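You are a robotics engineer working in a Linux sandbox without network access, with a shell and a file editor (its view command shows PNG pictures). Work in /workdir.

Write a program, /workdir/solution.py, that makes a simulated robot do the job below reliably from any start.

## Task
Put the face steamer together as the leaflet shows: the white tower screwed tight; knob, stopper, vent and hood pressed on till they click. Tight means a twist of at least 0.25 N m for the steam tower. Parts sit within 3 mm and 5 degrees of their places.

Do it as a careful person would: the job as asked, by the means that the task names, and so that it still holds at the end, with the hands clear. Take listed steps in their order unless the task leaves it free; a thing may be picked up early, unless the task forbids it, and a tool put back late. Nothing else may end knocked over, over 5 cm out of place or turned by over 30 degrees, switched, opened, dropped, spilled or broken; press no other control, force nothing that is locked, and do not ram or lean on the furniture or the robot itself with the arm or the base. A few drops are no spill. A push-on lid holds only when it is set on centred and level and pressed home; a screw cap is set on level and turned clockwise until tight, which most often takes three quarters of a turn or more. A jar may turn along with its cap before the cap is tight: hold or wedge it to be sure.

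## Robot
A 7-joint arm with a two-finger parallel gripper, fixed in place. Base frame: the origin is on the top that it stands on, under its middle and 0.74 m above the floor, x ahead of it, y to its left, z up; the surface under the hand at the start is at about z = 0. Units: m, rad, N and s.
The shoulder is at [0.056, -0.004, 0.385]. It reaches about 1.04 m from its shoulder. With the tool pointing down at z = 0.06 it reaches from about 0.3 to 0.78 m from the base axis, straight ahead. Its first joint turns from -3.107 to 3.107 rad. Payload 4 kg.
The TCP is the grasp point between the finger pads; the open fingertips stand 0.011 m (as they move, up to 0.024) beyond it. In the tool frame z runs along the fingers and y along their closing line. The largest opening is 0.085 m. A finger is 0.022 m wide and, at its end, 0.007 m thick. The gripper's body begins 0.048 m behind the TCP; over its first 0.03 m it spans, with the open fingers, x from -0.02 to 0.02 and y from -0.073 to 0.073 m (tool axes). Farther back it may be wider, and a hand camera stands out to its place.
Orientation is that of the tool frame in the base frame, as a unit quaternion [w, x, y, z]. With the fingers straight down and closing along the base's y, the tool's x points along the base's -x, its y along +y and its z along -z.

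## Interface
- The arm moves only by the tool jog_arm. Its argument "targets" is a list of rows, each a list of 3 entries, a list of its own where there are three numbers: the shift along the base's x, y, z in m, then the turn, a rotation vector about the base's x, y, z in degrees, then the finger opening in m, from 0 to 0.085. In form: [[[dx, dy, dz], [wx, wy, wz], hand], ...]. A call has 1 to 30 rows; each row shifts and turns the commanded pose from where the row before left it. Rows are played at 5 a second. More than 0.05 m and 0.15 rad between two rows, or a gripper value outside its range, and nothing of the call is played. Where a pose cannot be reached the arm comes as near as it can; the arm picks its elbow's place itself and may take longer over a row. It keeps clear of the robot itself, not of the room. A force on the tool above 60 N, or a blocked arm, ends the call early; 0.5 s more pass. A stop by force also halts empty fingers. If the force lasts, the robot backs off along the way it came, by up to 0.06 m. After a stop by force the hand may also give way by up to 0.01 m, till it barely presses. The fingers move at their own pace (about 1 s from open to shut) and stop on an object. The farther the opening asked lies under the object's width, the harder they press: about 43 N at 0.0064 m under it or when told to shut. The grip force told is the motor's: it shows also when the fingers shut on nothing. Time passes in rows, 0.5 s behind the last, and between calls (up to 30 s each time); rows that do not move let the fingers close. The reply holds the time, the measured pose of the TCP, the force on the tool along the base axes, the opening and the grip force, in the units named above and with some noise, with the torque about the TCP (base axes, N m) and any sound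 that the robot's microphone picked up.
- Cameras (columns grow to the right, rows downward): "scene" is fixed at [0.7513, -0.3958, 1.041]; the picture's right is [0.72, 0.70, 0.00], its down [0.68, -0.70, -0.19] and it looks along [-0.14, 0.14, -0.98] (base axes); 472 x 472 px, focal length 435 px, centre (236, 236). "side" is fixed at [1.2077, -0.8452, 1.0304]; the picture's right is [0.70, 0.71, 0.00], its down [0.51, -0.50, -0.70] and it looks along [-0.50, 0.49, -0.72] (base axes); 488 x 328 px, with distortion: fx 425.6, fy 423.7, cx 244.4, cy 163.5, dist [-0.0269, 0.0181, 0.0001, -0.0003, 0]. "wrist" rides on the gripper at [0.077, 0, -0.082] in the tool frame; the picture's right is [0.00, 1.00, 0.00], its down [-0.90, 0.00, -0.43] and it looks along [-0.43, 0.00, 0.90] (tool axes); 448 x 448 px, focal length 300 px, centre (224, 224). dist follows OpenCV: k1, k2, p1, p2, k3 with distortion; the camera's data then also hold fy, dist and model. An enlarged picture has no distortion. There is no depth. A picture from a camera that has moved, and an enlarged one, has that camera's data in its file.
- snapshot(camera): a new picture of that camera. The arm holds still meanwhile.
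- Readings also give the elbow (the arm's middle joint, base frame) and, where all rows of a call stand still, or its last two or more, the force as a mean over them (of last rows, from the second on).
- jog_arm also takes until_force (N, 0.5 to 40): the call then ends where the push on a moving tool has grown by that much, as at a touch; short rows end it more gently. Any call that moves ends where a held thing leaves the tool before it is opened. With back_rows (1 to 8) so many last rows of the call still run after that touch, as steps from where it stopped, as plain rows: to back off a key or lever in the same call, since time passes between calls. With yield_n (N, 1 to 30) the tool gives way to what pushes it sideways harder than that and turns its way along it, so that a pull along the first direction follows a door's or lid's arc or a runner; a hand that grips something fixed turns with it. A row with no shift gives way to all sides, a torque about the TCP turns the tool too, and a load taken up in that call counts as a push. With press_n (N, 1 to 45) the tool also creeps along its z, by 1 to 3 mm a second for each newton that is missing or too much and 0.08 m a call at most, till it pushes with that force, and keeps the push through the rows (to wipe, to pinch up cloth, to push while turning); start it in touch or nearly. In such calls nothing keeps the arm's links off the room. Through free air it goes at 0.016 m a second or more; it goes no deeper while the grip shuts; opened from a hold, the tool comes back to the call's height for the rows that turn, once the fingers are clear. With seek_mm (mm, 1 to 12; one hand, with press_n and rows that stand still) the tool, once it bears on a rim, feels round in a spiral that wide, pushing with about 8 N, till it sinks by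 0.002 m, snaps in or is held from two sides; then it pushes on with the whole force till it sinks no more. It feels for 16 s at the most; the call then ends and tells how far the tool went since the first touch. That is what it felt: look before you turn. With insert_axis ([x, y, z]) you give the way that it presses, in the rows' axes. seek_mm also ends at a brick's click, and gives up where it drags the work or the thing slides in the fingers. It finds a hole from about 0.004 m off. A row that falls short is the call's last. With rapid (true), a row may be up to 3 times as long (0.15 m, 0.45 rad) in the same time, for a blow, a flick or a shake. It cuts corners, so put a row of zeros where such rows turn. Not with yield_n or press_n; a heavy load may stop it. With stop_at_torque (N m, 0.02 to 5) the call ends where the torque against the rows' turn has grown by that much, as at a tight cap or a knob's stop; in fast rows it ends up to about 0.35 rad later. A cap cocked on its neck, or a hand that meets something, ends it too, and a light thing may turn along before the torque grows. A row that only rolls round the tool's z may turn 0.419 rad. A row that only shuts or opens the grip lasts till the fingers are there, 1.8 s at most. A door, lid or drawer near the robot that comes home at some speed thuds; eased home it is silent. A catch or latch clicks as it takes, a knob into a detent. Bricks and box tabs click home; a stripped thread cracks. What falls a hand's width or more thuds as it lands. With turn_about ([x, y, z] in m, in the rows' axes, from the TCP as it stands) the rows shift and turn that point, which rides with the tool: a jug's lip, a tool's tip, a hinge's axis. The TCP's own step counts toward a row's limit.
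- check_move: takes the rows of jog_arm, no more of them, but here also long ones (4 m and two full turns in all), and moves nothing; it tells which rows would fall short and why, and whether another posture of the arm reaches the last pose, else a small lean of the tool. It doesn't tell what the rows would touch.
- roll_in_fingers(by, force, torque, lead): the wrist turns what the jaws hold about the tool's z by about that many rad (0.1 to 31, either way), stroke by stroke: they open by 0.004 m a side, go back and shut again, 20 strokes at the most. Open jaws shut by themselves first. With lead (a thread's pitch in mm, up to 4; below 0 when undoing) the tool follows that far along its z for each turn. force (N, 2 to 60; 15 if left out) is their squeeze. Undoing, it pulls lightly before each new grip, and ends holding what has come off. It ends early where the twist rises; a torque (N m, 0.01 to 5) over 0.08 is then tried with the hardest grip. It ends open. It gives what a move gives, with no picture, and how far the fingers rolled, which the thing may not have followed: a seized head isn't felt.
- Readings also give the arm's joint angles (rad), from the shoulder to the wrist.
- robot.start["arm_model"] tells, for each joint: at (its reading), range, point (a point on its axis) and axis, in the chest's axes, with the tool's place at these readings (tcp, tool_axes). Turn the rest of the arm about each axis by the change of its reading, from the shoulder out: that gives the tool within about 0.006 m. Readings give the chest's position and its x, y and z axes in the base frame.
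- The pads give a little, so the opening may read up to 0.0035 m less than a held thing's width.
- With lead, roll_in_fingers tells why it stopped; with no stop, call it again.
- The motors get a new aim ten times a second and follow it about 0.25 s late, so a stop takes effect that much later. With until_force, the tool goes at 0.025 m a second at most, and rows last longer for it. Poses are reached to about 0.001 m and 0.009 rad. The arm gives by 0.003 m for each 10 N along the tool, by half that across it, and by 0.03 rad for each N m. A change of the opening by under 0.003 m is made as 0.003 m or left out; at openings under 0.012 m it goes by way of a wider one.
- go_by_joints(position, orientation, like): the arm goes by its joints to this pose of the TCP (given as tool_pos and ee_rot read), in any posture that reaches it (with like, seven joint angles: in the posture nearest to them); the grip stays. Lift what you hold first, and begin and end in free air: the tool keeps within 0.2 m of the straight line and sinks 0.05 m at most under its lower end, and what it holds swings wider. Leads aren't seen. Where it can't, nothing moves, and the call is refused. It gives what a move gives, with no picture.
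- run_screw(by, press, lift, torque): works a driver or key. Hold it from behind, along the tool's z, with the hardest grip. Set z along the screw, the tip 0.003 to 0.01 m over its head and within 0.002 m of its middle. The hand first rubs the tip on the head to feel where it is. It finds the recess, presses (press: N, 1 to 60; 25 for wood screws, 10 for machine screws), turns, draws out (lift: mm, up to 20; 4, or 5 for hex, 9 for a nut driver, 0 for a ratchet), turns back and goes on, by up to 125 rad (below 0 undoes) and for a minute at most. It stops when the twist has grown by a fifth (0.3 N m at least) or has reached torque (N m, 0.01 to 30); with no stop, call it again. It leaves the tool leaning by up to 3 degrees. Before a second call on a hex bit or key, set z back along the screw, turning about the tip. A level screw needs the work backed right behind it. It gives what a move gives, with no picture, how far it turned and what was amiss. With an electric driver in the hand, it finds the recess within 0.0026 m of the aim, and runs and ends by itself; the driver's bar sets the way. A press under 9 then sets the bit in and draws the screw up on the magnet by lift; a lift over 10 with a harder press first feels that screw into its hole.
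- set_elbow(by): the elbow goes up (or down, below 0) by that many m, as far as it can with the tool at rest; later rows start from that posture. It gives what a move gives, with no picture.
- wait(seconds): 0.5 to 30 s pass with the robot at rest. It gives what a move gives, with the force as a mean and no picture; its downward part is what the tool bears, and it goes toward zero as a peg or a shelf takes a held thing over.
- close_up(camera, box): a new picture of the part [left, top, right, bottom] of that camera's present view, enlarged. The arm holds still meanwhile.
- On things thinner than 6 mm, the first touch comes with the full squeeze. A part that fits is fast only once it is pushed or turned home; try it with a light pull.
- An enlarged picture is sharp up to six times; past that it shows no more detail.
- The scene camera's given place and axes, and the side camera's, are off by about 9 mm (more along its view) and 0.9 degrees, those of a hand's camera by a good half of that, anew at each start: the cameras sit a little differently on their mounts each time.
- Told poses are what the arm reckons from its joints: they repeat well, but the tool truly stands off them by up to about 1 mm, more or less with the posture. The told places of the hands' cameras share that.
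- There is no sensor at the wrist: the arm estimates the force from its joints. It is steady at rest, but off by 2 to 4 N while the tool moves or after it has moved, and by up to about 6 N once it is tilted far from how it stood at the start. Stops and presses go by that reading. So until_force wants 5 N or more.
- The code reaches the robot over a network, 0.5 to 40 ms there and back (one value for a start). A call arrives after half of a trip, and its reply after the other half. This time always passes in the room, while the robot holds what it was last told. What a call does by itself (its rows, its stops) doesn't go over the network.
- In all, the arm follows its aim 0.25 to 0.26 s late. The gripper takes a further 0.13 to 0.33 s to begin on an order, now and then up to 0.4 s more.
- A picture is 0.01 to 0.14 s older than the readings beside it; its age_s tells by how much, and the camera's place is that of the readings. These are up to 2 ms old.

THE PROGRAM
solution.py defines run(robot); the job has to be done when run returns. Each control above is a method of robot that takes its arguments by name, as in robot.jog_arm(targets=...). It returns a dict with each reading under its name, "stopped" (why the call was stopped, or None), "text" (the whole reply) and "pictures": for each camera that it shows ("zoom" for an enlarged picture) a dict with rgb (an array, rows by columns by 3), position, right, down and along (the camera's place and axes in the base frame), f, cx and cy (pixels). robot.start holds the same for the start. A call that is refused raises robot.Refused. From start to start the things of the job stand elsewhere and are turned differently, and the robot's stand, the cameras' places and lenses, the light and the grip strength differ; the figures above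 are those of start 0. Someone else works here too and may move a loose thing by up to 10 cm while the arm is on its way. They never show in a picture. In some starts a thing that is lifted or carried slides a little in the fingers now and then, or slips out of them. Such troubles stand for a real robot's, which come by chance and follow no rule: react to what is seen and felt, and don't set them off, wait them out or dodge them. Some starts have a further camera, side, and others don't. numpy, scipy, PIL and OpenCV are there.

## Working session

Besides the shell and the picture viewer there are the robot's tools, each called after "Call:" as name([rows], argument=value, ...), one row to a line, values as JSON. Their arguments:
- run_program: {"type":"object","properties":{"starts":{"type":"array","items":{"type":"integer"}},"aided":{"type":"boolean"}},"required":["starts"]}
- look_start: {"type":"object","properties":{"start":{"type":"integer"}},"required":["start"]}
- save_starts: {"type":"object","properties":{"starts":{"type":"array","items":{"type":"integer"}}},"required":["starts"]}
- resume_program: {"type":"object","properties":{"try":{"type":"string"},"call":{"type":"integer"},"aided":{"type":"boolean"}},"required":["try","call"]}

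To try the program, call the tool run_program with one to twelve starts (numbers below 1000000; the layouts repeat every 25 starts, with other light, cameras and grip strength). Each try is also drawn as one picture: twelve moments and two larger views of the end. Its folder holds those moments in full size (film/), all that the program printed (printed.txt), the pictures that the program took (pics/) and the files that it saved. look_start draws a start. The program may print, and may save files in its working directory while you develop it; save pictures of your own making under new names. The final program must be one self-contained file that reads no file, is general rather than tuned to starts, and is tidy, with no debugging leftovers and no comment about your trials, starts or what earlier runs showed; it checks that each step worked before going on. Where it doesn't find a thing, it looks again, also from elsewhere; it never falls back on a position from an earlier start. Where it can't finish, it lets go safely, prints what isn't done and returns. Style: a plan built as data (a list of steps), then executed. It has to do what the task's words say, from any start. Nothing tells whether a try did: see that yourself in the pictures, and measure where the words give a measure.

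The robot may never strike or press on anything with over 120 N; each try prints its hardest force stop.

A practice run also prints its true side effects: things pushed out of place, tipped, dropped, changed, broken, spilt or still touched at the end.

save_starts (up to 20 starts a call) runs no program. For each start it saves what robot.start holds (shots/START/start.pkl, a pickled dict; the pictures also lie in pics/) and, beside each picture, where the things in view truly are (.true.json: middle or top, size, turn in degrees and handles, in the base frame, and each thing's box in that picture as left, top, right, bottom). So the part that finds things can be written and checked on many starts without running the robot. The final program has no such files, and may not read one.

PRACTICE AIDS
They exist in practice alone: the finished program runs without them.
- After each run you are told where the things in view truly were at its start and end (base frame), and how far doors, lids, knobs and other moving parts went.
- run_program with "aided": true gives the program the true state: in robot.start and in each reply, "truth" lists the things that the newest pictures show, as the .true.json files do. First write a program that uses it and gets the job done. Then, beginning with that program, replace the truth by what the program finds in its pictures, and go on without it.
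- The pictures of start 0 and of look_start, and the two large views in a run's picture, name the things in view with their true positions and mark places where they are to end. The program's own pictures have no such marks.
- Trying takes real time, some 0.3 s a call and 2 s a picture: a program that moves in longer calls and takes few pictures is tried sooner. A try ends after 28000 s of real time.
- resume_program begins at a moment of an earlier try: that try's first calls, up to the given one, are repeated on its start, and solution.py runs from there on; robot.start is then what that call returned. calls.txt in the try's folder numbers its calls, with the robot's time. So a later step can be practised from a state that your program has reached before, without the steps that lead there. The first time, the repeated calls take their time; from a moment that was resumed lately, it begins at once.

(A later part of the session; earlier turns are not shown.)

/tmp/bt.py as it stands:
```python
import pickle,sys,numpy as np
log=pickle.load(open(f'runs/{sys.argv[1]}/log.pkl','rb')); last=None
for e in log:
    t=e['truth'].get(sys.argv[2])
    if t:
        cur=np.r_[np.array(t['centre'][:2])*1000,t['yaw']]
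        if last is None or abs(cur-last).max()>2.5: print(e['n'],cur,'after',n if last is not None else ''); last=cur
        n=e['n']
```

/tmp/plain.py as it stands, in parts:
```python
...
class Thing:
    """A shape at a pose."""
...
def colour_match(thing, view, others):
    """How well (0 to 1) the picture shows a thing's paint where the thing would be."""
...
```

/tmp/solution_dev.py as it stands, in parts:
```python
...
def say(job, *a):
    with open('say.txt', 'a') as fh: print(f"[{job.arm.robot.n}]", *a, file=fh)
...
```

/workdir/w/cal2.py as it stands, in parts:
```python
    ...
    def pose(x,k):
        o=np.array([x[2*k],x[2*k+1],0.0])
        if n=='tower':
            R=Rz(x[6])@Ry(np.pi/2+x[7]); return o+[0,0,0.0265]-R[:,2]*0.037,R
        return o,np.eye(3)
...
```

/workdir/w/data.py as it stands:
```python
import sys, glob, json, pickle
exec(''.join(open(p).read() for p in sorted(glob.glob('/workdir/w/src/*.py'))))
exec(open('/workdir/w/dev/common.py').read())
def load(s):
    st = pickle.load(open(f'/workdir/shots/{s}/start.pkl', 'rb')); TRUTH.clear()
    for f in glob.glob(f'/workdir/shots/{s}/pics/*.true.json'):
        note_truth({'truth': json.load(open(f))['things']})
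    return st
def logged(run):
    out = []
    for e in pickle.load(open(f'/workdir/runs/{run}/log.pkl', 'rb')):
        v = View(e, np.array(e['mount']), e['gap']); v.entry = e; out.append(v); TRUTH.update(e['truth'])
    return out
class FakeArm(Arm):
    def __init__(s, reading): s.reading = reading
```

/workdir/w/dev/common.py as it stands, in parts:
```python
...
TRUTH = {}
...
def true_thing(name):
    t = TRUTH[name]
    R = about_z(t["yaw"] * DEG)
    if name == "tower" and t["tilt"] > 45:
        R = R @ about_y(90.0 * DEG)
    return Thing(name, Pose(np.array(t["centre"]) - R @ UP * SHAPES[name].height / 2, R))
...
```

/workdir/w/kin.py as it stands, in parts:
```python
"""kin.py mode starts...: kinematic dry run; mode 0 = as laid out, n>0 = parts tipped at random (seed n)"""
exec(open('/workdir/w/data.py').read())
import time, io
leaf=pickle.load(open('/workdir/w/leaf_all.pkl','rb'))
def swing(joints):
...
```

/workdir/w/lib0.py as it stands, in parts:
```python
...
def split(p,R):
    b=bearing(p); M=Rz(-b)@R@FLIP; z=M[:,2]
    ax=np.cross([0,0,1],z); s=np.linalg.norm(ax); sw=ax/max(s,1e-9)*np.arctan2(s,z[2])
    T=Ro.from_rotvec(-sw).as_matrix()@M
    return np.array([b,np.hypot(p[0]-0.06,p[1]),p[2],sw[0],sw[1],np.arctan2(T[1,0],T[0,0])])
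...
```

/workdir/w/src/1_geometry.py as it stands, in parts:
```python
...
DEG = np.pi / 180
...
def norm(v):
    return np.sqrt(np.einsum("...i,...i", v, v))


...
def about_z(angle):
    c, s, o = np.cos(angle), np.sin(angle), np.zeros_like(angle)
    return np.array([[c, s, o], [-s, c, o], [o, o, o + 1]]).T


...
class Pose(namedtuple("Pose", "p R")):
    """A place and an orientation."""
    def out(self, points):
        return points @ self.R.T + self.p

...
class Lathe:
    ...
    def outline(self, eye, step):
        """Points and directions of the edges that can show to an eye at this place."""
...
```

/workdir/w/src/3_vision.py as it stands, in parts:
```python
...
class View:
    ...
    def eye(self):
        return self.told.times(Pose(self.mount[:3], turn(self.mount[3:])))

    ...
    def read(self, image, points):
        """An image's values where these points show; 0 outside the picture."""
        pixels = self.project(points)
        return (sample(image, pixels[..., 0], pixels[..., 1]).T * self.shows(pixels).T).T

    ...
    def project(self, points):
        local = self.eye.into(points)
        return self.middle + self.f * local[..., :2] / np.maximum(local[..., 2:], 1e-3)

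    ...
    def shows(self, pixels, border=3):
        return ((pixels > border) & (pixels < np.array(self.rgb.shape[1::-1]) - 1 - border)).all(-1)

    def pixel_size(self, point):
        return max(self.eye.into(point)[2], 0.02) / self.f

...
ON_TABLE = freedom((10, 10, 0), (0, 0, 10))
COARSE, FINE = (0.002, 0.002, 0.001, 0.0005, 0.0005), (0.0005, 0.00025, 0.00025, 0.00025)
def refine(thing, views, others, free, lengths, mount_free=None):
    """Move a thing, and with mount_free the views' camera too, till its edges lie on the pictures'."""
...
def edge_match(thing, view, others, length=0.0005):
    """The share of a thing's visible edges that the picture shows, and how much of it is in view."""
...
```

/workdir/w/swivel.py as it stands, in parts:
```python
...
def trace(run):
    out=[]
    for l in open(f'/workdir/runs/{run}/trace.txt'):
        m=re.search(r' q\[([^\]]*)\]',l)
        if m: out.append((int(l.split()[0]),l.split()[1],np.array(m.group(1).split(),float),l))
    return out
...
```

```bash
cd /workdir; N=22 python3 w/rep.py 043 30 32 41 | cut -c1-170 | grep -v "no way to take\|in place"
```

```text
== 043_start30 survey[77] knob[120] filt[163] seal[218] put Mz0.35 towe[434] cup[463] wick[490] tank[521] stop[564] vent[604]
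   [44] confirm vent False [0.57 0.42] err[4 2 0] tilt0/0
   [89] sight knob [0.31 0.79] err[0 0 0] tilt0/0 gap 0.0256 32.3
   [167] BACK OFF things have been moved
   [237] ] it found no way there; nothing moved
   [255] sight tower [0.4 1. ] err[1 1 0] tilt0/0 gap 0.072 0.0
   [619] BACK OFF the arm did not get where it should (the held thing left the tool; the commanded pose is now the measured one)
   [619] ['heard: thud', 'stopped: the held thing left the tool; the commanded pose is now the measured one']
seal: things have been moved
hood: the arm did not get where it should (the held thing left the tool; the commanded pose is now the measured one)

== 043_start32 survey[226] knob[273] filt[320] seal[389] put Mz0.33 towe[527] cup[753] wick[782] tank[811] stop[851] vent[891]
   [64] confirm cup False [0.3 0.68] err[ 1 -4 0] tilt0/0
   [221] confirm hood False [0.78 0.44] err[ 0 -1 0] tilt0/0
   [226] leaflet err[-348 79] tilt0/1 [-18. 2. -0.] -42.0
   [227] BACK OFF the arm did not get where it should (it fell short)
   [230] BACK OFF the arm did not get where it should (the force on the tool passed its limit at 60 N (the readings are from after the stop); the commanded pose is
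   [280] sight filter [0.14 0.9 ] err[-1 -1 0] tilt0/0 gap 0.0301 0.1
   [340] seat [0.67 0.37] err[-2 -1] tilt0/0
   [389] on seat seal [0. 0.] z 50.8 tilt 0.4 true [0.052, 0.06] 0
   [390] PICK tower cost 2.35 lean 45 tool 45 [0.383 0.118 0.034] [ 7.1 0. 48.9] 0.0716
   [398] sight tower [0.41 1. ] err[0 0 0] tilt90/91 gap 0.0721 0.1
   [589] confirm cup False [0.6 0.51] err[0 0 0] tilt0/0
   [765] sight wick [0.4 0.57] err[ 0 -1 0] tilt0/0 gap 0.0213 4.3
   [782] on seat wick [0.65 0.64] z 116.2 tilt 5.1 true [0.116, 0.152] 0
   [793] sight tank [0.37 0.96] err[0 0 0] tilt0/0 gap 0.0497 52.5
   ... 24

knob: the arm did not get where it should (the force on the tool passed its limit at 60 N (the readings are from after the stop); the commanded pose is now the measured o

== 043_start41 survey[88] knob[129] filt[184] seal[247] put put
   [107] seat [0.7 0.29] err[-1 -2] tilt0/0
   [248] PICK tower cost 2.40 lean 45 tool 45 [ 0.228 -0.205 0.034] [-7.1 0. 48.9] 0.0716
   [256] sight tower [0.4 0.92] err[-2 -2 0] tilt90/91 gap 0.0718 0.0
   [288] BACK OFF the arm did not get where it should (the held thing left the tool; the commanded pose is now the measured one)
   [294] BACK OFF it is not on its seat
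   [305] PICK tower cost 3.31 lean 90 tool 30 [ 0.773 -0.169 0.041] [16. 0. 38.] 0.0716
   [328] PICK tower cost 3.33 lean 72 tool 23 [ 0.319 -0.36 0.036] [-9.5 0. 43.7] 0.0716
   [343] BACK OFF the arm did not get where it should (stopped in row 4: the held thing left the tool; the commanded pose is now the measured one)
   [343] ['heard: thud', 'stopped in row 4: the held thing left the tool; the commanded pose is now the measured one']
   [346] ['heard: thud, thud']
   [379] confirm tower True [0.54 0.62] err[-112 469 792] tilt90/91
   [380] PICK tower cost 3.18 lean 72 tool 18 [ 0.383 -0.162 0.088] [-9.5 0. 43.7] 0.0716
   [386] sight tower [0.09 1. ] err[-111 471 792] tilt90/91 gap 0.0718 0.1
   [386] BACK OFF it is no longer where it was
   [409] confirm tower True [0.54 0.62] err[-112 469 792] tilt90/91
   [410] PICK tower cost 3.17 lean 72 tool 18 [ 0.383 -0.162 0.088] [-9.5 0. 43.7] 0.0716
   [416] sight tower [0.06 1. ] err[-115 468 792] tilt90/91 gap 0.0718 0.2
   [416] BACK OFF it is no longer where it was
   [606] BACK OFF the tower can't be found
   [785] BACK OFF the tower can't be found
   [971] BACK OFF the tower can't be found
   [1153] BACK OFF the tower can't be found
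   ... 23
tower: the arm did not get where it should (the held thing left the tool; the commanded pose is now the measured one)
tower: it is not on its seat
tower: the arm did not get where it should (stopped in row 4: the held thing left the tool; the commanded pose is now the measured one)
tower: it is no longer where it was
tower: it is no longer where it was
tower: the tower can't be found
tower: the tower can't be found
tower: the tower can't be found
tower: the tower can't be found
tower: the tower can't be found
Stopped: the tower can't be found. Not fitted: tower, cup, wick, tank, stopper, vent, hood.
```

```bash
cd /workdir; for n in hood knob; do echo $n; python3 /tmp/bt.py 043_start32 $n; done; echo 30; python3 /tmp/bt.py 043_start30 hood; echo 41;  python3 /tmp/bt.py 043_start41 tower; python3 /tmp/bt.py 043_start41 wick;python3 /tmp/bt.py 043_start41 hood
```

```text
hood
1 [ 871.  387. -106.] after 
186 [1019.  243.  154.] after 180
knob
1 [776.  39.  25.] after 
247 [606. 168.  25.] after 243
30
1 [ 688.  350. -109.] after 
623 [537. 122. 108.] after 616
41
1 [ 220. -212.   42.] after 
261 [ 219. -211.   95.] after 256
263 [ 220. -212.   83.] after 261
267 [ 527. -270.  149.] after 263
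292 [ 779. -163. -129.] after 285
322 [ 324. -364. -143.] after 318
328 [ 321. -367. -143.] after 322
348 [ 500. -635.   83.] after 342
1 [ 385. -421. -107.] after 
348 [ 406. -462.   50.] after 342
1 [ 752.  -85. -171.] after 
318 [ 750.  -78. -171.] after 316
```

```bash
cd /workdir; grep -v "sight\|seat\|hold" runs/043_start32/say.txt | awk -F'[][]' '$2<232' | cut -c1-170 | head -70; sed -n 176,188p runs/043_start32/trace.txt | sed "s/{.position.*}//" | cut -c1-200;  sed -n 224,233p runs/043_start32/trace.txt | sed "s/{.position.*}//" | cut -c1-260
```

```text
[9] confirm base True [0.77 1.  ] err[ 0 -2] tilt0/0
[19] leaflet no truth [-18.   5.  -1.] 
[39] mount [ 1.8  0.4 -3.9 -1.7  0.7 -3.2] [0.74 1.  ] err[0 0] tilt0/0
[40] visit [ 0.88  0.4  -0.  ] True ['cup', 'filter', 'hood', 'knob', 'seal', 'stopper', 'tank', 'tower', 'vent', 'wick']
[45] confirm hood True [0.62 1.  ] err[-1  0  0] tilt0/0
[46] visit [0.72 0.33 0.  ] True ['cup', 'filter', 'knob', 'seal', 'stopper', 'tank', 'tower', 'vent', 'wick']
[50] confirm tank True [0.7 1. ] err[-1  0  0] tilt0/0
[51] confirm vent True [0.69 1.  ] err[-1  0  0] tilt0/0
[52] confirm filter False [0.25 0.91] err[211 109   0] tilt0/0
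[53] confirm cup False [0.31 0.59] err[463 309   0] tilt0/0
[54] confirm stopper True [0.82 0.61] err[-1  0  0] tilt0/0
[55] visit [ 0.39  0.16 -0.  ] True ['cup', 'filter', 'knob', 'seal', 'tower', 'wick']
[60] confirm tower True [0.68 1.  ] err[0 0 0] tilt90/91
[61] confirm seal True [0.73 0.91] err[-1  0  0] tilt0/0
[62] confirm wick True [0.83 0.7 ] err[-1  0  0] tilt0/0
[63] confirm filter False [0.31 0.89] err[ -18 -127    0] tilt0/0
[64] confirm cup False [0.3  0.68] err[ 1 -4  0] tilt0/0
[65] visit [ 0.78  0.03 -0.  ] True ['cup', 'filter', 'knob']
[70] confirm knob True [0.86 1.  ] err[-1  0  0] tilt0/0
[71] confirm filter False [0.18 1.  ] err[ 346 -527    0] tilt0/0
[72] confirm filter False [0.27 1.  ] err[ 263 -366    0] tilt0/0
[73] visit [ 0.51  0.4  -0.  ] True ['cup', 'filter']
[77] confirm filter True [0.72 1.  ] err[-1 -1  0] tilt0/0
[78] confirm cup False [0.38 0.81] err[296 452   0] tilt0/0
[79] visit [0.15 0.12 0.  ] True ['cup']
[85] confirm cup False [0.27 1.  ] err[-101  106    0] tilt0/0
[85] visit [0.65 0.37 0.  ] True ['cup']
[91] confirm cup False [0.29 0.91] err[460 313   0] tilt0/0
[92] confirm cup False [0.4  0.93] err[353 177   0] tilt0/0
[92] visit [0.72 0.2  0.  ] True ['cup']
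[95] visit [0.87 0.34 0.  ] True ['cup']
[99] visit [0.54 0.14 0.  ] True ['cup']
[103] visit [0.44 0.24 0.  ] True ['cup']
[107] confirm cup False [0.3  0.49] err[360 286   0] tilt0/0
[108] confirm cup False [0.4 1. ] err[340 169   0] tilt0/0
[108] visit [ 0.54 -0.06  0.  ] True ['cup']
[111] visit [0.34 0.04 0.  ] True ['cup']
[114] visit [ 0.74 -0.06  0.  ] True ['cup']
[118] visit [0.54 0.44 0.  ] True ['cup']
[122] visit [ 0.44 -0.16  0.  ] True ['cup']
[126] visit [0.24 0.24 0.  ] True ['cup']
[130] visit [0.34 0.44 0.  ] True ['cup']
[134] visit [0.94 0.14 0.  ] True ['cup']
[138] visit [ 0.64 -0.26  0.  ] True ['cup']
[142] visit [ 0.24 -0.16  0.  ] True ['cup']
[146] visit [ 0.34 -0.26  0.  ] True ['cup']
[149] visit [ 0.94 -0.06  0.  ] True ['cup']
[154] visit [ 0.84 -0.26  0.  ] True ['cup']
[157] visit [0.14 0.44 0.  ] True ['cup']
[163] confirm cup False [0.29 0.92] err[-114  128    0] tilt0/0
[163] visit [ 0.44 -0.36  0.  ] True ['cup']
[169] visit [0.04 0.24 0.  ] True ['cup']
[176] confirm cup False [0.23 1.  ] err[-121  117    0] tilt0/0
[176] visit [0.44 0.64 0.  ] True ['cup']
[180] visit [1.04 0.34 0.  ] True ['cup']
[186] track fails hood [0.1  0.22] err[-149  143    0] tilt0/0
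[187] visit [0.49 0.44 0.  ] True ['cup']
[192] track fails stopper [0.02 0.87] err[-56  58   0] tilt0/0
[193] confirm cup False [0.2  0.54] err[357 287   0] tilt0/0
[194] confirm stopper True [0.8 1. ] err[-1  0  0] tilt0/0
[194] visit [ 0.74 -0.2   0.  ] True ['cup']
[199] confirm cup False [0.33 1.  ] err[ 665 -353    4] tilt80/0
[200] confirm cup False [0.32 1.  ] err[ 669 -362    4] tilt80/0
[201] confirm cup False [0.22 1.  ] err[ 674 -328    4] tilt80/0
[201] visit [0.99 0.22 0.  ] True ['cup']
[205] track fails hood [0.06 0.22] err[-149  143    0] tilt0/0
[206] confirm cup False [0.46 1.  ] err[924 304   4] tilt80/0
[207] confirm cup False [0.34 1.  ] err[904 275   4] tilt80/0
[208] confirm cup False [0.22 1.  ] err[852 122   0] tilt180/0
[208] visit [0.76 0.07 0.  ] True ['cup']
176 close_up    {'camera': 'wrist'} | tNone p0 FNone MNone gNone None q0 
177 jog_arm 1 [-0.  0.  0.] 0.085  | t215.3 p[ 34.  291.1 180.2] F[0.9, -0.3, -1.1] M[0.08, 0.05, -0.08] g0.0851 0.0 q[ 1.31  0.43 -0.44  2.3   0.39  0.48 -0.4 ] ['mean force: [0.9, -0.3, -1.12]']
178 go_by_joints     | t217.2 p[164.2 461.4 170.4] F[-0.2, 0.0, -1.2] M[0.05, -0.12, 0.0] g0.0851 0.1 q[ 1.34  0.56 -0.01  2.15  0.13  0.05 -0.12] []
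179 go_by_joints     | t219.3 p[390.8 562.9 160.9] F[-0.1, -0.9, -1.4] M[0.28, -0.19, -0.04] g0.0851 0.2 q[ 1.05  0.83  0.02  1.91  0.04 -0.38 -0.04] []
180 snapshot    {'camera': 'wrist'} | tNone p0 FNone MNone gNone None q0 
181 jog_arm 1 [0. 0. 0.] 0.085  | t220.5 p[390.8 562.9 160.9] F[0.0, -1.0, -1.4] M[0.29, -0.18, -0.03] g0.0851 0.1 q[ 1.05  0.83  0.02  1.91  0.04 -0.38 -0.04] ['mean force: [0.01, -0.94, -1.39]']
182 go_by_joints     | t222.7 p[390.7 563.2 200.3] F[0.5, -0.9, -3.5] M[0.35, -0.16, 0.09] g0.0851 0.0 q[ 0.89  0.76 -0.22  1.9  -0.38 -0.31  0.46] []
183 go_by_joints     | t225.1 p[660.5 495.7 200.5] F[-0.3, 0.0, -0.4] M[0.09, -0.13, 0.01] g0.0851 0.1 q[ 0.57  0.95 -0.2   1.53 -0.38 -0.26  0.5 ] []
184 go_by_joints     | t227.2 p[912.8 300.1 200. ] F[-2.9, 1.7, 0.8] M[-0.18, -0.07, -0.29] g0.0851 0.1 q[ 0.33  1.17 -0.    1.06  0.02 -0.14 -0.02] []
185 go_by_joints     | t229.0 p[914.1 299.9 131.8] F[-0.7, 1.1, 0.1] M[-0.05, -0.11, -0.11] g0.0851 0.1 q[ 0.33  1.3  -0.    1.02  0.02 -0.22 -0.01] []
186 snapshot    {'camera': 'wrist'} | tNone p0 FNone MNone gNone None q0 
187 snapshot    {'camera': 'scene'} | tNone p0 FNone MNone gNone None q0 
188 jog_arm 1 [0. 0. 0.] 0.085  | t230.2 p[913.8 299.8 131.1] F[-0.6, 0.4, 0.0] M[-0.04, -0.07, -0.04] g0.0851 0.0 q[ 0.33  1.3  -0.    1.02  0.02 -0.22 -0.01] ['mean force: [-0.61, 0.42, 0.08]']
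224 jog_arm 1 [0. 0. 0.] 0.085  | t272.3 p[888.7 400.6 164.8] F[-1.1, -2.4, 0.5] M[-0.41, -0.74, -0.22] g0.0858 0.5 q[ 0.47  1.31  0.04  0.63 -0.    0.41 -0.02] ['mean force: [-1.05, -2.46, 0.48]']
225 jog_arm 1 [-0.9 -0.  -3.9] 0.085  | t273.0 p[889.5 399.8 166.1] F[-4.7, -2.8, 5.7] M[-0.83, -0.85, -0.52] g0.0858 1.2 q[ 0.46  1.31  0.02  0.62 -0.01  0.42  0.  ] []
226 jog_arm 1 [-1.7  0.8 -5.2] 0.085  | t273.7 p[889.2 401.5 165.9] F[-5.2, -2.8, 9.3] M[-1.0, -1.08, -0.62] g0.0858 1.1 q[ 0.46  1.31  0.02  0.62 -0.01  0.43  0.  ] []
227 jog_arm 1 [-0.  0.  0.] 0.0436  | t286.1 p[893.2 399.4 178.3] F[-5.1, -5.0, 17.7] M[-1.08, -1.45, -0.62] g0.0455 10.7 q[ 0.46  1.29  0.03  0.66 -0.    0.36 -0.  ] ['mean force: [-1.97, -7.74, 14.35]']
228 jog_arm 1 [ 0. -0.  0.] 0.0436  | t286.8 p[893.1 399.4 178.2] F[-5.2, -5.3, 17.8] M[-1.02, -1.38, -0.56] g0.0455 10.0 q[ 0.46  1.29  0.02  0.66 -0.01  0.37  0.  ] ['mean force: [-5.17, -5.23, 17.72]']
229 jog_arm 1 [ 0. -0.  0.] 0.0436  | t288.5 p[893.1 399.4 178.2] F[-5.1, -5.3, 17.8] M[-0.99, -1.37, -0.55] g0.0455 9.9 q[ 0.45  1.29  0.02  0.66 -0.01  0.37  0.  ] ['mean force: [-5.14, -5.29, 17.81]']
230 go_by_joints     | t289.5 p[884.6 390.3 154.8] F[1.2, 0.7, -0.5] M[-0.16, 0.02, -0.03] g0.0441 0.7 q[ 0.44  1.31  0.01  0.64 -0.01  0.43  0.01] ['stopped: the force on the tool passed its limit at 60 N (the readings are from after the stop); the commanded 
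231 jog_arm 1 [ 0. -0.  0.] 0.0436  | t290.2 p[884.8 389.1 154.7] F[-0.5, 0.3, -0.1] M[-0.16, -0.27, -0.02] g0.0441 1.2 q[ 0.44  1.31  0.    0.64 -0.01  0.43  0.01] ['mean force: [-1.15, -0.02, 0.21]']
232 jog_arm 1 [0. 0. 0.] 0.0436  | t291.9 p[884.8 389.1 154.9] F[-1.5, -0.4, -0.1] M[-0.1, -0.35, -0.04] g0.0441 0.8 q[ 0.44  1.31  0.    0.64 -0.01  0.43  0.01] ['mean force: [-1.45, -0.33, -0.09]']
233 go_by_joints     | t294.0 p[849.2 199.8 143.6] F[-0.8, 1.3, 0.3] M[-0.1, -0.26, -0.11] g0.0441 0.0 q[ 0.25  1.24  0.    0.63 -0.    0.9   0.11] []
```

View /workdir/runs/043_start32/film.png

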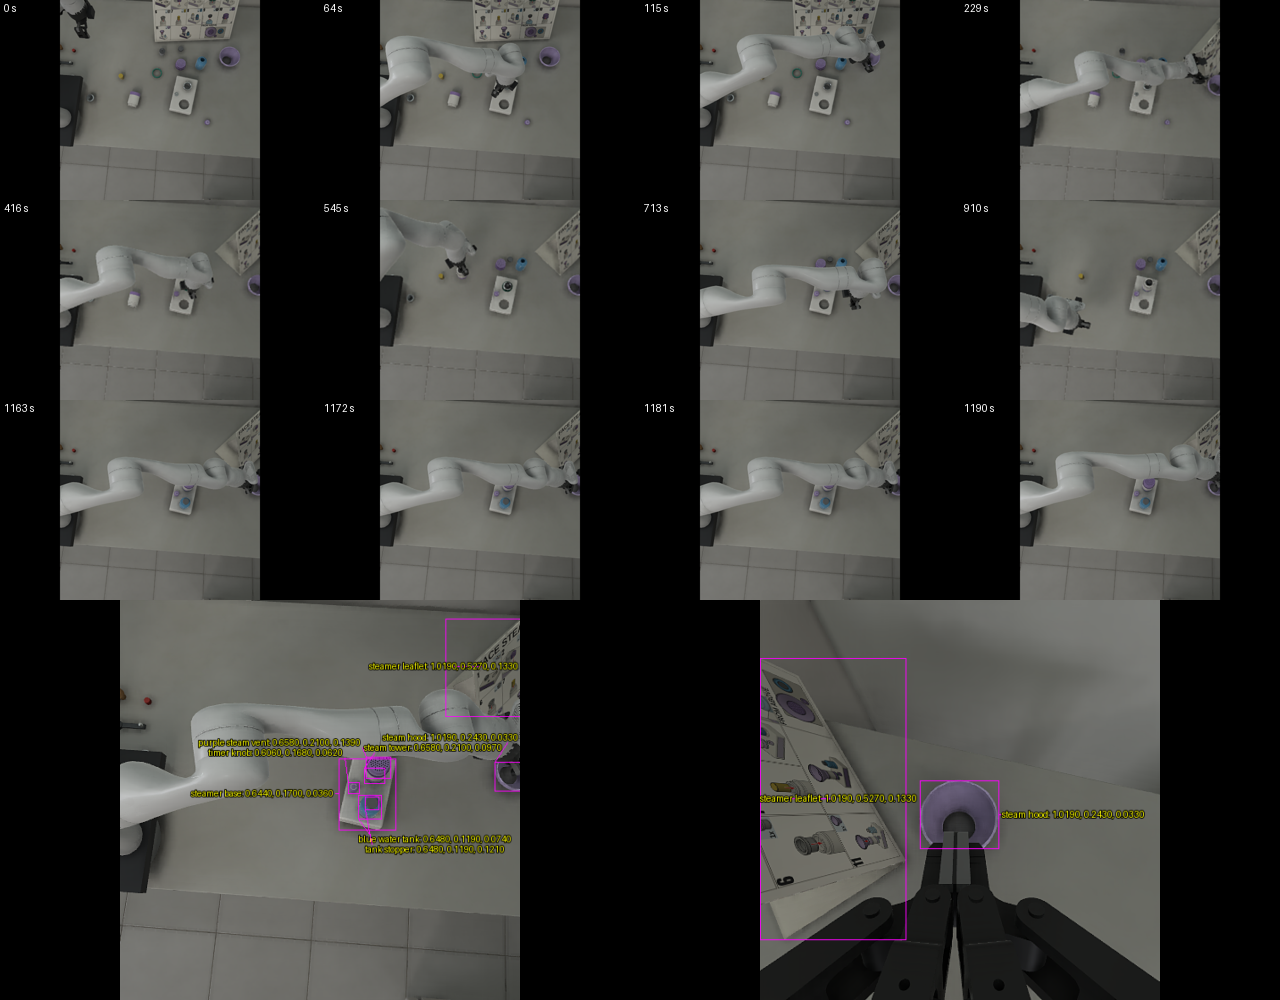

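```bash
cd /workdir; grep -v "sight\|seat\|hold" runs/043_start32/say.txt | awk -F'[][]' '$2>208 && $2<745' | grep "cup\|leaflet" | grep -v "visit" | cut -c1-120 | awk '/True/ || /err\[ *-?[0-9] +-?[0-9] /' ; cat > /tmp/v.py <<'E'
exec(open('/workdir/w/data.py').read())
V=logged('043_start32')
T=V[5].entry['truth']; TRUTH.update(T); cup=true_thing('cup')
ims=[]
for v in V:
    if v.gap is not None and v.shows(v.project(cup.centre),10) and v.entry['n']<745 and norm(v.eye.p-cup.centre)<0.45:
        t=Thing('cup',cup.pose); refine(t,[v],[],ON_TABLE,COARSE+FINE)
        m=edge_match(t,v,[]); print(v.entry['n'],round(v.f),np.round(m,2),round(colour_match(t,v,[]),2),np.round(v.eye.p,2))
        if len(ims)<8: 
            im=v.rgb.copy(); u=v.project(cup.centre).astype(int); cv2.circle(im,tuple(map(int,u)),int(0.04/v.pixel_size(cup.centre)),(255,0,0),1); cv2.putText(im,str(v.entry['n']),(5,20),0,0.7,(255,255,0),2); ims.append(cv2.resize(im,(400,400)))
while len(ims)%4: ims.append(ims[0]*0)
cv2.imwrite('/workdir/w/a.png',np.vstack([np.hstack(ims[i:i+4]) for i in range(0,len(ims),4)])[...,::-1])
load(7); print([ (k,v['centre'],v['yaw']) for k,v in TRUTH.items() if k=='leaflet']); print(pickle.load(open('/workdir/w/leaf_all.pkl','rb'))[7])
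E
python3 /tmp/v.py
```

```text
[589] confirm cup False [0.6  0.51] err[0 0 0] tilt0/0
[721] confirm cup True [0.72 1.  ] err[-1  0  0] tilt0/0
59 300 [0.46 0.6 ] 0.93 [0.5  0.21 0.27]
64 1796 [0.69 0.66] 0.94 [0.5  0.21 0.27]
84 300 [0.7 1. ] 0.96 [0.26 0.26 0.23]
114 300 [0.47 1.  ] 0.93 [0.46 0.06 0.27]
130 300 [0.68 1.  ] 0.94 [0.31 0.34 0.26]
175 300 [0.14 0.73] 0.96 [0.03 0.37 0.27]
410 404 [0.12 1.  ] 0.88 [0.51 0.35 0.16]
560 300 [0.52 0.57] 0.94 [0.46 0.06 0.27]
563 300 [0.72 1.  ] 0.95 [0.34 0.22 0.26]
579 300 [0. 0.] 0.0 [ 0.36 -0.1   0.27]
588 300 [0.61 0.44] 0.92 [0.3  0.46 0.26]
589 1796 [0.8  0.47] 0.93 [0.3  0.46 0.26]
605 300 [0.7  0.79] 0.94 [0.17 0.47 0.27]
636 300 [0.15 1.  ] 0.98 [-0.01  0.3   0.27]
720 300 [0.61 1.  ] 0.95 [0.14 0.27 0.21]
721 1667 [0.72 1.  ] 0.95 [0.14 0.27 0.21]
724 300 [0.72 1.  ] 0.93 [0.27 0.15 0.21]
726 869 [0.76 1.  ] 0.95 [0.27 0.15 0.12]
728 756 [0.8 1. ] 0.95 [0.27 0.15 0.08]
732 759 [0.84 0.87] 0.95 [0.27 0.15 0.08]
[]
(array([0.667, 0.59 , 0.   ]), array([[ 0.9945219 , -0.10452846,  0.        ],
       [ 0.10452846,  0.9945219 ,  0.        ],
       [ 0.        ,  0.        ,  1.        ]]))
```

View /workdir/w/a.png

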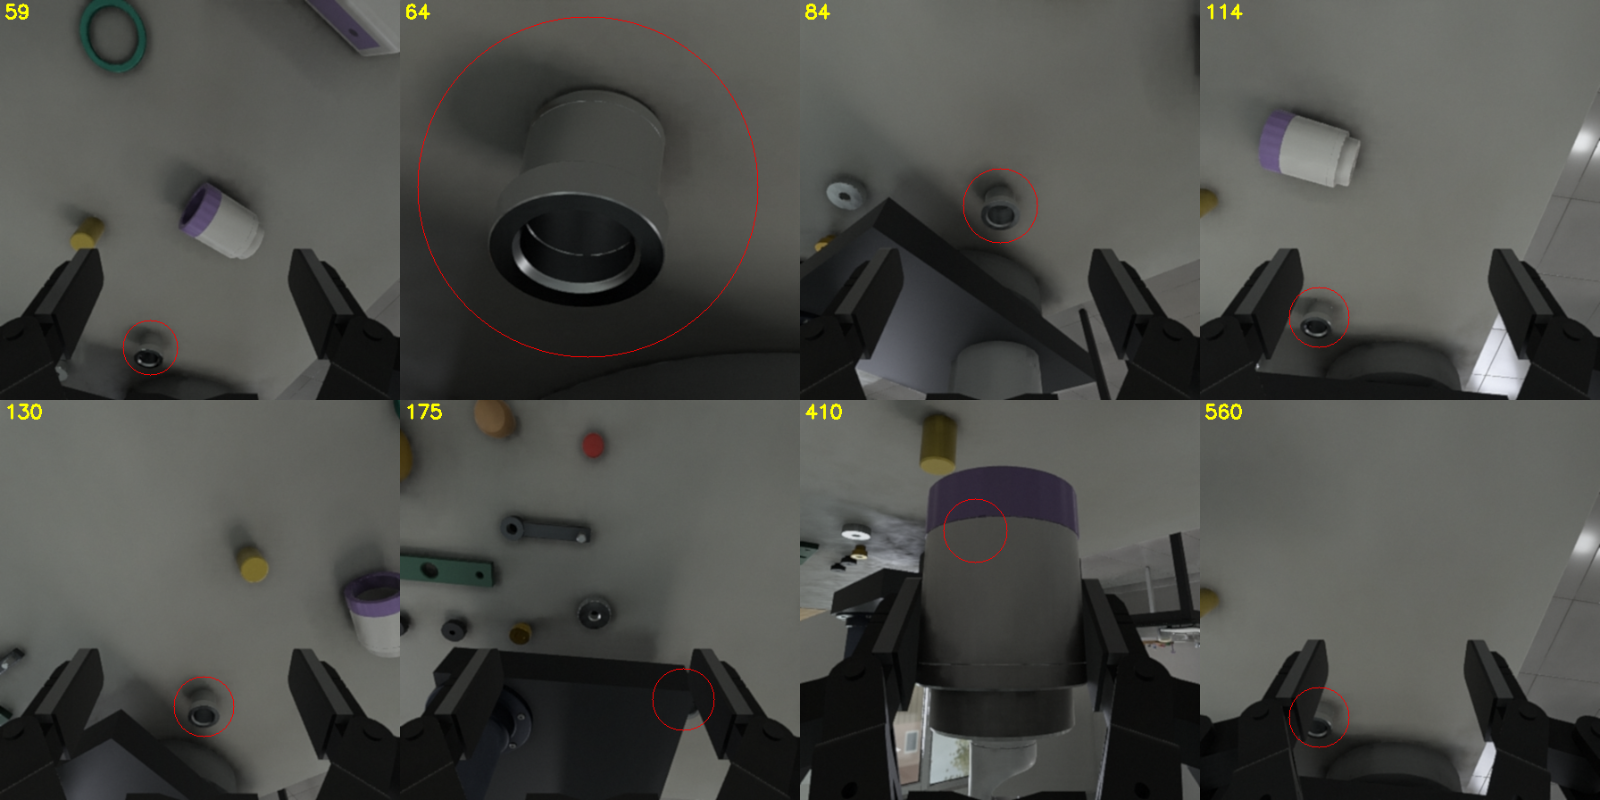

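```bash
cd /workdir; cat > /tmp/v.py <<'E'
exec(open('/workdir/w/data.py').read())
V=logged('043_start32')
est=Thing('leaflet',Pose(np.array([.671,.606,0]),about_z(6*DEG)))
ims=[]
for v in V:
    if v.entry['n']<=19 and v.f<500 or v.entry['n'] in (44,49,76):
        im=cv2.resize(v.rgb,None,fx=1,fy=1); pts,_=est.shape.outline(None,0.01)
        for u in v.project(est.pose.out(pts)): cv2.circle(im,tuple(map(int,u.clip(-999,999))),1,(255,0,0),-1)
        cv2.putText(im,str(v.entry['n']),(5,20),0,0.7,(255,255,0),2); ims.append(cv2.resize(im,(448,448)))
ims=ims[:9]
while len(ims)%3: ims.append(ims[0]*0)
cv2.imwrite('/workdir/w/a.png',np.vstack([np.hstack(ims[i:i+3]) for i in range(0,len(ims),3)])[...,::-1])
for v in V:
    if 'leaflet' in v.entry['truth']: print(v.entry['n'],v.entry['truth']['leaflet']['centre'],v.entry['truth']['leaflet']['yaw']); break
E
python3 /tmp/v.py; grep -h "leaflet" runs/0[34]*_start*/say.txt | grep -v "no truth" | sed 's/.*err//' | awk '{print}' | cut -d' ' -f1-4 | sort | uniq | wc -l; for d in runs/03[789]_* runs/04[023]_*; do echo ${d#runs/} $(grep "\] leaflet" $d/say.txt | sed 's/tilt[^]]*\]//; s/leaflet//; s/err//' | tr -s ' ' | tr '\n' ' '); done
```

```text
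23 [0.667, 0.59, 0.133] 6.0
91
037_start10 [19] [-4 3] 1.0 [78] [-1 0] 1.0
037_start11 [19] no truth [-6. -3. 1.]
037_start15 [18] no truth [-9. 0. -0.] [69] [-3 1] 1.0
037_start16 [22] [17 16] -1.0 [196] [10 10] -1.0
037_start6 [19] [11 1] -2.0 [69] [17 7] -1.0
037_start7 [18] no truth [-3. -3. 1.] [73] [-3 1] 0.0
038_start1 [18] [2 7] 0.0 [79] [2 1] 1.0
038_start11 [19] no truth [-6. -3. 1.] [94] [-4 0] 1.0
038_start17 [18] no truth [-15. 2. -0.] [71] [-13 10] 0.0
038_start18 [18] [9 1] 1.0 [72] [ 3 -1] -0.0
038_start2 [18] [1 1] 0.0 [67] [1 5] 0.0
038_start5 [18] no truth [17. -1. 0.] [85] [15 6] 1.0
039_start18 [18] [9 1] 1.0 [71] [5 1] -1.0
039_start25 [22] [4 8] 0.0 [96] [4 2] 1.0
039_start29 [18] [-6 0] 0.0 [106] [-3 0] 0.0
039_start3 [19] [ 4 -5] -2.0 [70] [0 1] -0.0
039_start33 [18] [-6 -4] -1.0 [77] [-2 -3] -1.0
039_start34 [18] no truth [-12. -11. 5.] [83] [-2 2] 1.0
039_start37 [18] [-1 -6] -1.0 [137] [-1 -1] -1.0
039_start38 [18] no truth [0. 0. 0.] [83] [2 1] 0.0
040_start18 [18] [9 1] 1.0 [71] [5 1] -0.0
042_start18 [18] [9 1] 1.0 [69] [ 7 -1] -0.0
042_start26 [18] [14 -6] -2.0 [77] [2 0] -1.0
042_start31 [18] [19 11] -2.0 [69] [14 8] -2.0
042_start36 [19] no truth [-9. 1. -0.] [105] [3 0] -1.0
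042_start40 [19] [14 4] -1.0 [70] [8 1] -1.0
042_start43 [18] [ 2 -1] 1.0 [77] [-1 1] -0.0
043_start27 [18] [-6 6] 0.0 [67] [4 3] -1.0
043_start30 [19] no truth [0. 0. 0.] [77] [7 3] 0.0
043_start32 [19] no truth [-18. 5. -1.] [226] [-348 79] -42.0
043_start35 [21] [-4 -4] -1.0 [103] [ 5 -1] -1.0
043_start39 [18] no truth [12. -5. 1.] [72] [ 7 -5] -1.0
043_start41 [18] [ 9 -1] 0.0 [88] [6 0] -1.0
043_start42 [18] no truth [ 1. 18. -6.] [78] [-6 5] -1.0
043_start44 [20] [ 29 -24] -1.0 [100] [18 -6] -0.0
```

View /workdir/w/a.png

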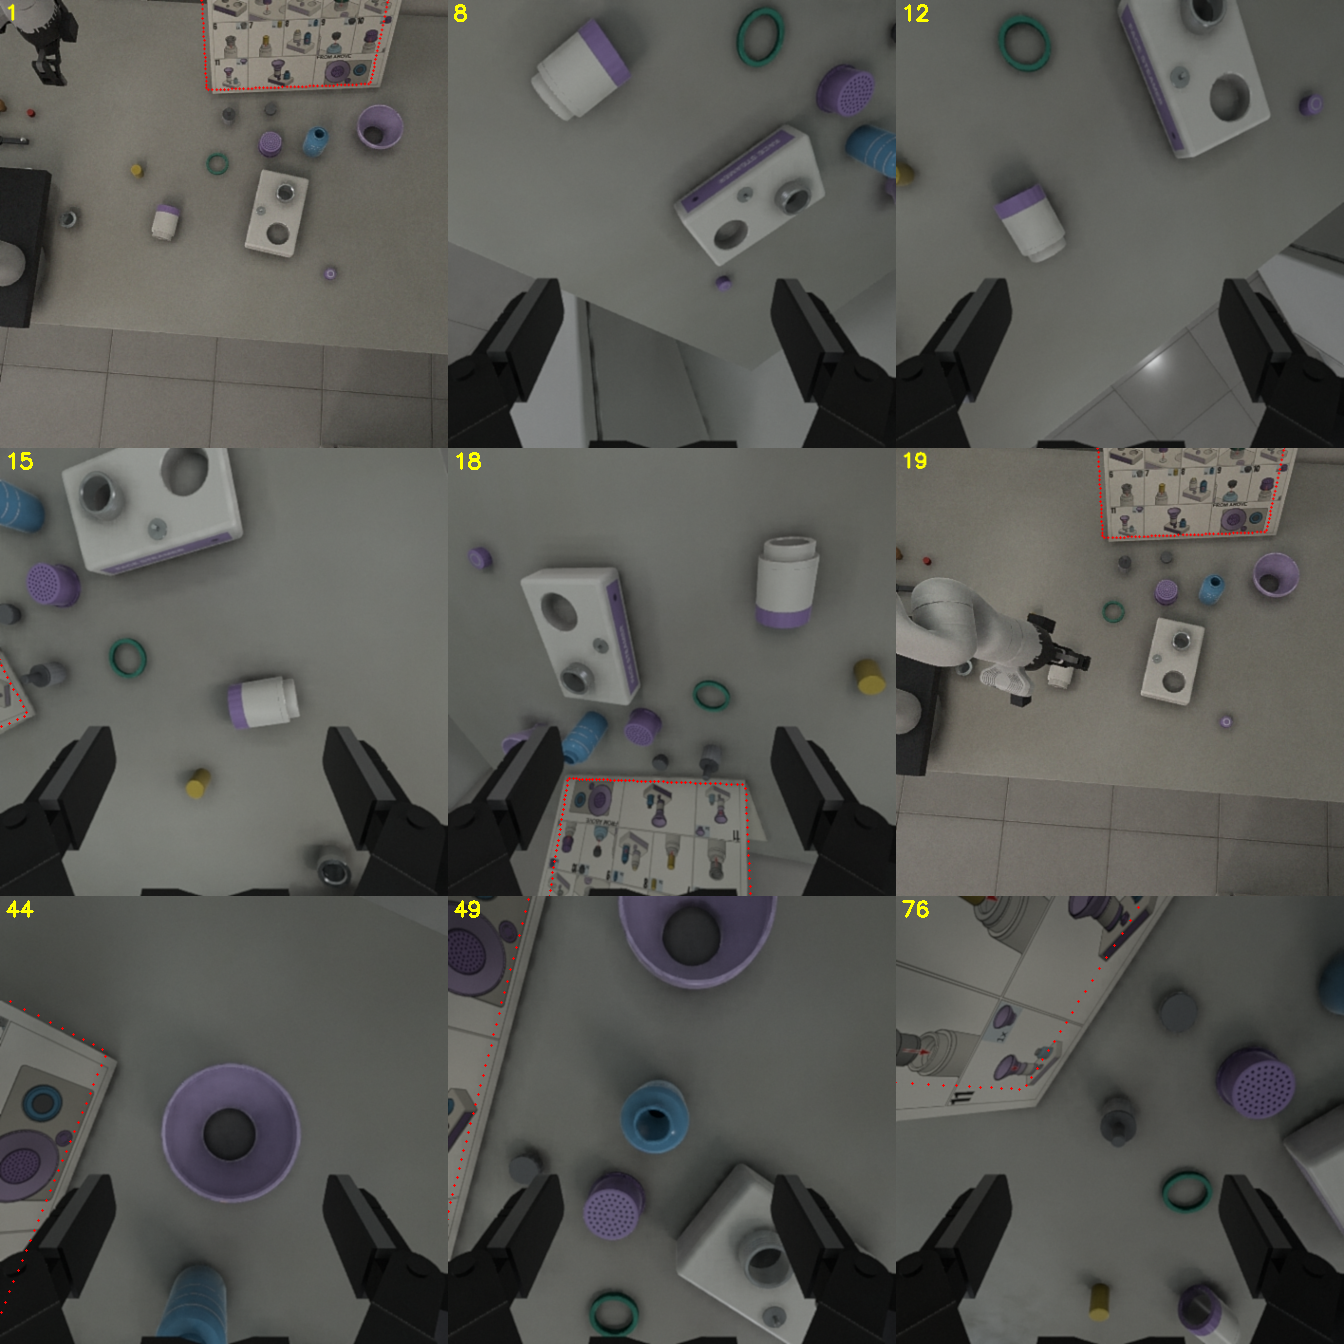

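```bash
cd /workdir; f() { sed -n "$2p" runs/$1/trace.txt | sed "s/{.position.*}//; s/ M\[[^]]*\]//; s/ q\[[^]]*\]//" | grep -v "close_up\|snapshot" | cut -c1-170; echo; }; f 043_start41 283,292; f 043_start41 338,347; grep -n "left the tool" runs/043_start42/trace.txt | cut -c1-10; grep -h "\[33[0-9]\]\|\[34[0-3]\]" runs/043_start41/say.txt | cut -c1-150; echo; grep -c "left the tool" runs/0[234]*/trace.txt | grep -v ":0" | wc -l;  ls -d runs/0[34]*/trace.txt | wc -l
```

```text
283 jog_arm 1 [0. 0. 0.] 0.0456  | t395.9 p[ 526.2 -269.3   51.8] F[1.2, -1.0, 0.1] g0.0525 32.7 ['mean force: [1.04, -1.0, 0.11]']
284 jog_arm 2 [0. 0. 0.] 0.0456  | t396.8 p[ 526.2 -269.3   51.8] F[1.2, -1.1, 0.1] g0.0525 32.9 ['mean force: [1.11, -0.99, 0.13]']
286 jog_arm 3 [ 0.  0. 30.] 0.0456  | t398.6 p[ 526.5 -269.5   82.3] F[1.2, 0.1, -0.9] g0.0522 29.4 []
287 jog_arm 4 [-0.   0.  76.9] 0.0456  | t400.1 p[ 526.3 -270.   159. ] F[1.4, -2.7, -0.5] g0.0522 29.1 []
288 go_by_joints     | t402.0 p[496.1 -89.6 163.4] F[1.1, -1.7, -0.8] g0.0455 0.0 ['stopped: the held thing left the tool; the commanded pose is now the measured one']
289 jog_arm 1 [0. 0. 0.] 0.0456  | t402.8 p[496.3 -89.9 163.3] F[1.1, -1.6, -0.7] g0.0455 0.2 ['mean force: [1.1, -1.57, -0.64]']
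290 jog_arm 1 [ 0.   0.  13.6] 0.0656  | t404.4 p[496.3 -89.4 177.6] F[0.6, -0.5, -0.7] g0.0655 0.0 []
291 go_by_joints     | t408.2 p[493.3 -87.  207. ] F[1.6, -0.5, -0.8] g0.0655 0.1 []

338 jog_arm 1 [0. 0. 0.] 0.0456  | t487.2 p[ 314.  -363.4   35.6] F[0.4, -1.3, -1.1] g0.0529 33.5 ['mean force: [0.32, -1.42, -0.83]']
339 jog_arm 2 [0. 0. 0.] 0.0456  | t488.2 p[ 314.  -363.4   35.6] F[0.3, -1.6, -0.6] g0.0529 33.1 ['mean force: [0.37, -1.44, -0.83]']
341 jog_arm 3 [ 0.  0. 30.] 0.0456  | t489.4 p[ 314.4 -363.1   66.7] F[-0.4, -0.4, -2.4] g0.0529 33.3 []
343 jog_arm 4 [-0.   0.  76.7] 0.0456  | t491.3 p[ 314.3 -363.5  142.7] F[0.4, -0.8, -1.8] g0.0429 0.5 ['heard: thud', 'stopped in row 4: the held thing left the tool; th
344 jog_arm 1 [0. 0. 0.] 0.0456  | t492.6 p[ 314.3 -363.5  142.7] F[0.4, -0.8, -1.7] g0.0455 0.1 ['mean force: [0.41, -0.78, -1.77]']
345 jog_arm 1 [0. 0. 0.] 0.0456  | t493.3 p[ 314.3 -363.5  142.7] F[0.4, -0.8, -1.8] g0.0455 0.0 ['mean force: [0.39, -0.78, -1.77]']
346 go_by_joints     | t497.1 p[ 331.4 -385.6  161.9] F[0.7, -1.2, -1.8] g0.0455 0.0 ['heard: thud, thud']
347 go_by_joints     | t501.7 p[ 347.8 -407.   179.8] F[1.8, -1.8, -0.4] g0.0455 0.0 []

239:239 jo
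287:286 jo
[334] sight tower [0.65 1.  ] err[-1  0  0] tilt90/91 gap 0.0718 0.1
[336] sight tower [0.62 1.  ] err[-1 -1  0] tilt90/91 gap 0.0718 0.0
[340] sight tower [0.61 1.  ] err[-1 -1  0] tilt90/91 gap 0.0529 33.1
[340] in hand tower [-39.1   0.4  22.4] [-0.6 -0.   0.2]
[343] BACK OFF the arm did not get where it should (stopped in row 4: the held thing left the tool; the commanded pose is now the measured one)

48
57
```

```bash
cd /workdir; cat > /tmp/drops.py <<'E'
import glob,re,pickle,numpy as np,os
for d in sorted(glob.glob('runs/0[234]*_start*')):
    if not os.path.exists(d+'/say.txt') or not os.path.exists(d+'/log.pkl'): continue
    T=open(d+'/trace.txt').read().split('\n'); S=open(d+'/say.txt').read().split('\n'); log=None
    for i,l in enumerate(T):
        if 'left the tool' in l:
            n=int(l.split()[0]); picks=[s for s in S if ' in hand ' in s and int(s[1:s.index(']')])<=n]
            if not picks: continue
            part=picks[-1].split()[3]; n0=int(picks[-1][1:picks[-1].index(']')])
            if any('DONE' in s or 'put down' in s or 'on seat' in s for s in S if s and n0<int(s[1:s.index(']')])<=n): continue
            log=log or pickle.load(open(d+'/log.pkl','rb'))
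            p=np.array(re.search(r' p\[([^\]]*)\]',l).group(1).split(),float)
            before=[e['truth'][part] for e in log if e['n']<=n and part in e['truth']][-1]
            after=[e['truth'][part] for e in log if n+2<e['n']<n+25 and part in e['truth'] and e['truth'][part]['centre']!=before['centre']]
            g=re.search(r'\| .* g([\d.]+ [\d.-]+)',[t for t in T[:i] if ' g0' in t][-1]).group(1)
            a=after[min(2,len(after)-1)] if after else None
            print(d[5:],n,f'+{n-n0}',part,l.split()[1],'z',p[2],'grip',g,'thud'*('thud' in l),(f"-> dist {np.linalg.norm(np.array(a['centre'][:2])*1000-p[:2]):.0f} z {a['centre'][2]} tilt {a['tilt']}" if a else ''))
E
python3 /tmp/drops.py
```

```text
031_start1 119 +2 filter jog_arm z 176.6 grip 0.0115 33.8 thud -> dist 150 z 0.016 tilt 90
031_start2 207 +3 tower jog_arm z 148.2 grip 0.0529 41.5 thud -> dist 113 z 0.027 tilt 91
031_start5 724 +2 hood jog_arm z 116.9 grip 0.0 11.4  -> dist 28 z 0.033 tilt 0
032_start11 448 +1 tower jog_arm z 66.6 grip 0.0524 24.9  -> dist 16 z 0.027 tilt 91
032_start11 1083 +2 tank jog_arm z 238.1 grip 0.0491 25.7  -> dist 71 z 0.025 tilt 90
032_start4 224 +35 filter jog_arm z 148.1 grip 0.012 36.1  
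038_start1 169 +2 seal jog_arm z 135.4 grip 0.008 57.6  -> dist 23 z 0.004 tilt 0
038_start17 389 +2 wick jog_arm z 135.2 grip 0.0208 3.4  -> dist 0 z 0.018 tilt 0
038_start17 436 +3 tank go_by_joints z 232.5 grip 0.0497 29.0 thud -> dist 100 z 0.025 tilt 90
038_start2 353 +2 cup jog_arm z 195.0 grip 0.04 41.8 thud -> dist 62 z 0.015 tilt 180
039_start34 285 +2 tower jog_arm z 159.0 grip 0.0525 40.7  -> dist 75 z 0.027 tilt 91
043_start30 619 +3 hood go_by_joints z 250.8 grip 0.0038 43.6 thud -> dist 146 z 0.033 tilt 180
043_start41 288 +3 tower go_by_joints z 163.4 grip 0.0522 29.1  -> dist 292 z 0.026 tilt 91
043_start41 343 +3 tower jog_arm z 142.7 grip 0.0529 33.3 thud -> dist 329 z -0.713 tilt 91
043_start42 286 +2 tower jog_arm z 159.1 grip 0.0528 34.1  -> dist 60 z 0.027 tilt 91
```

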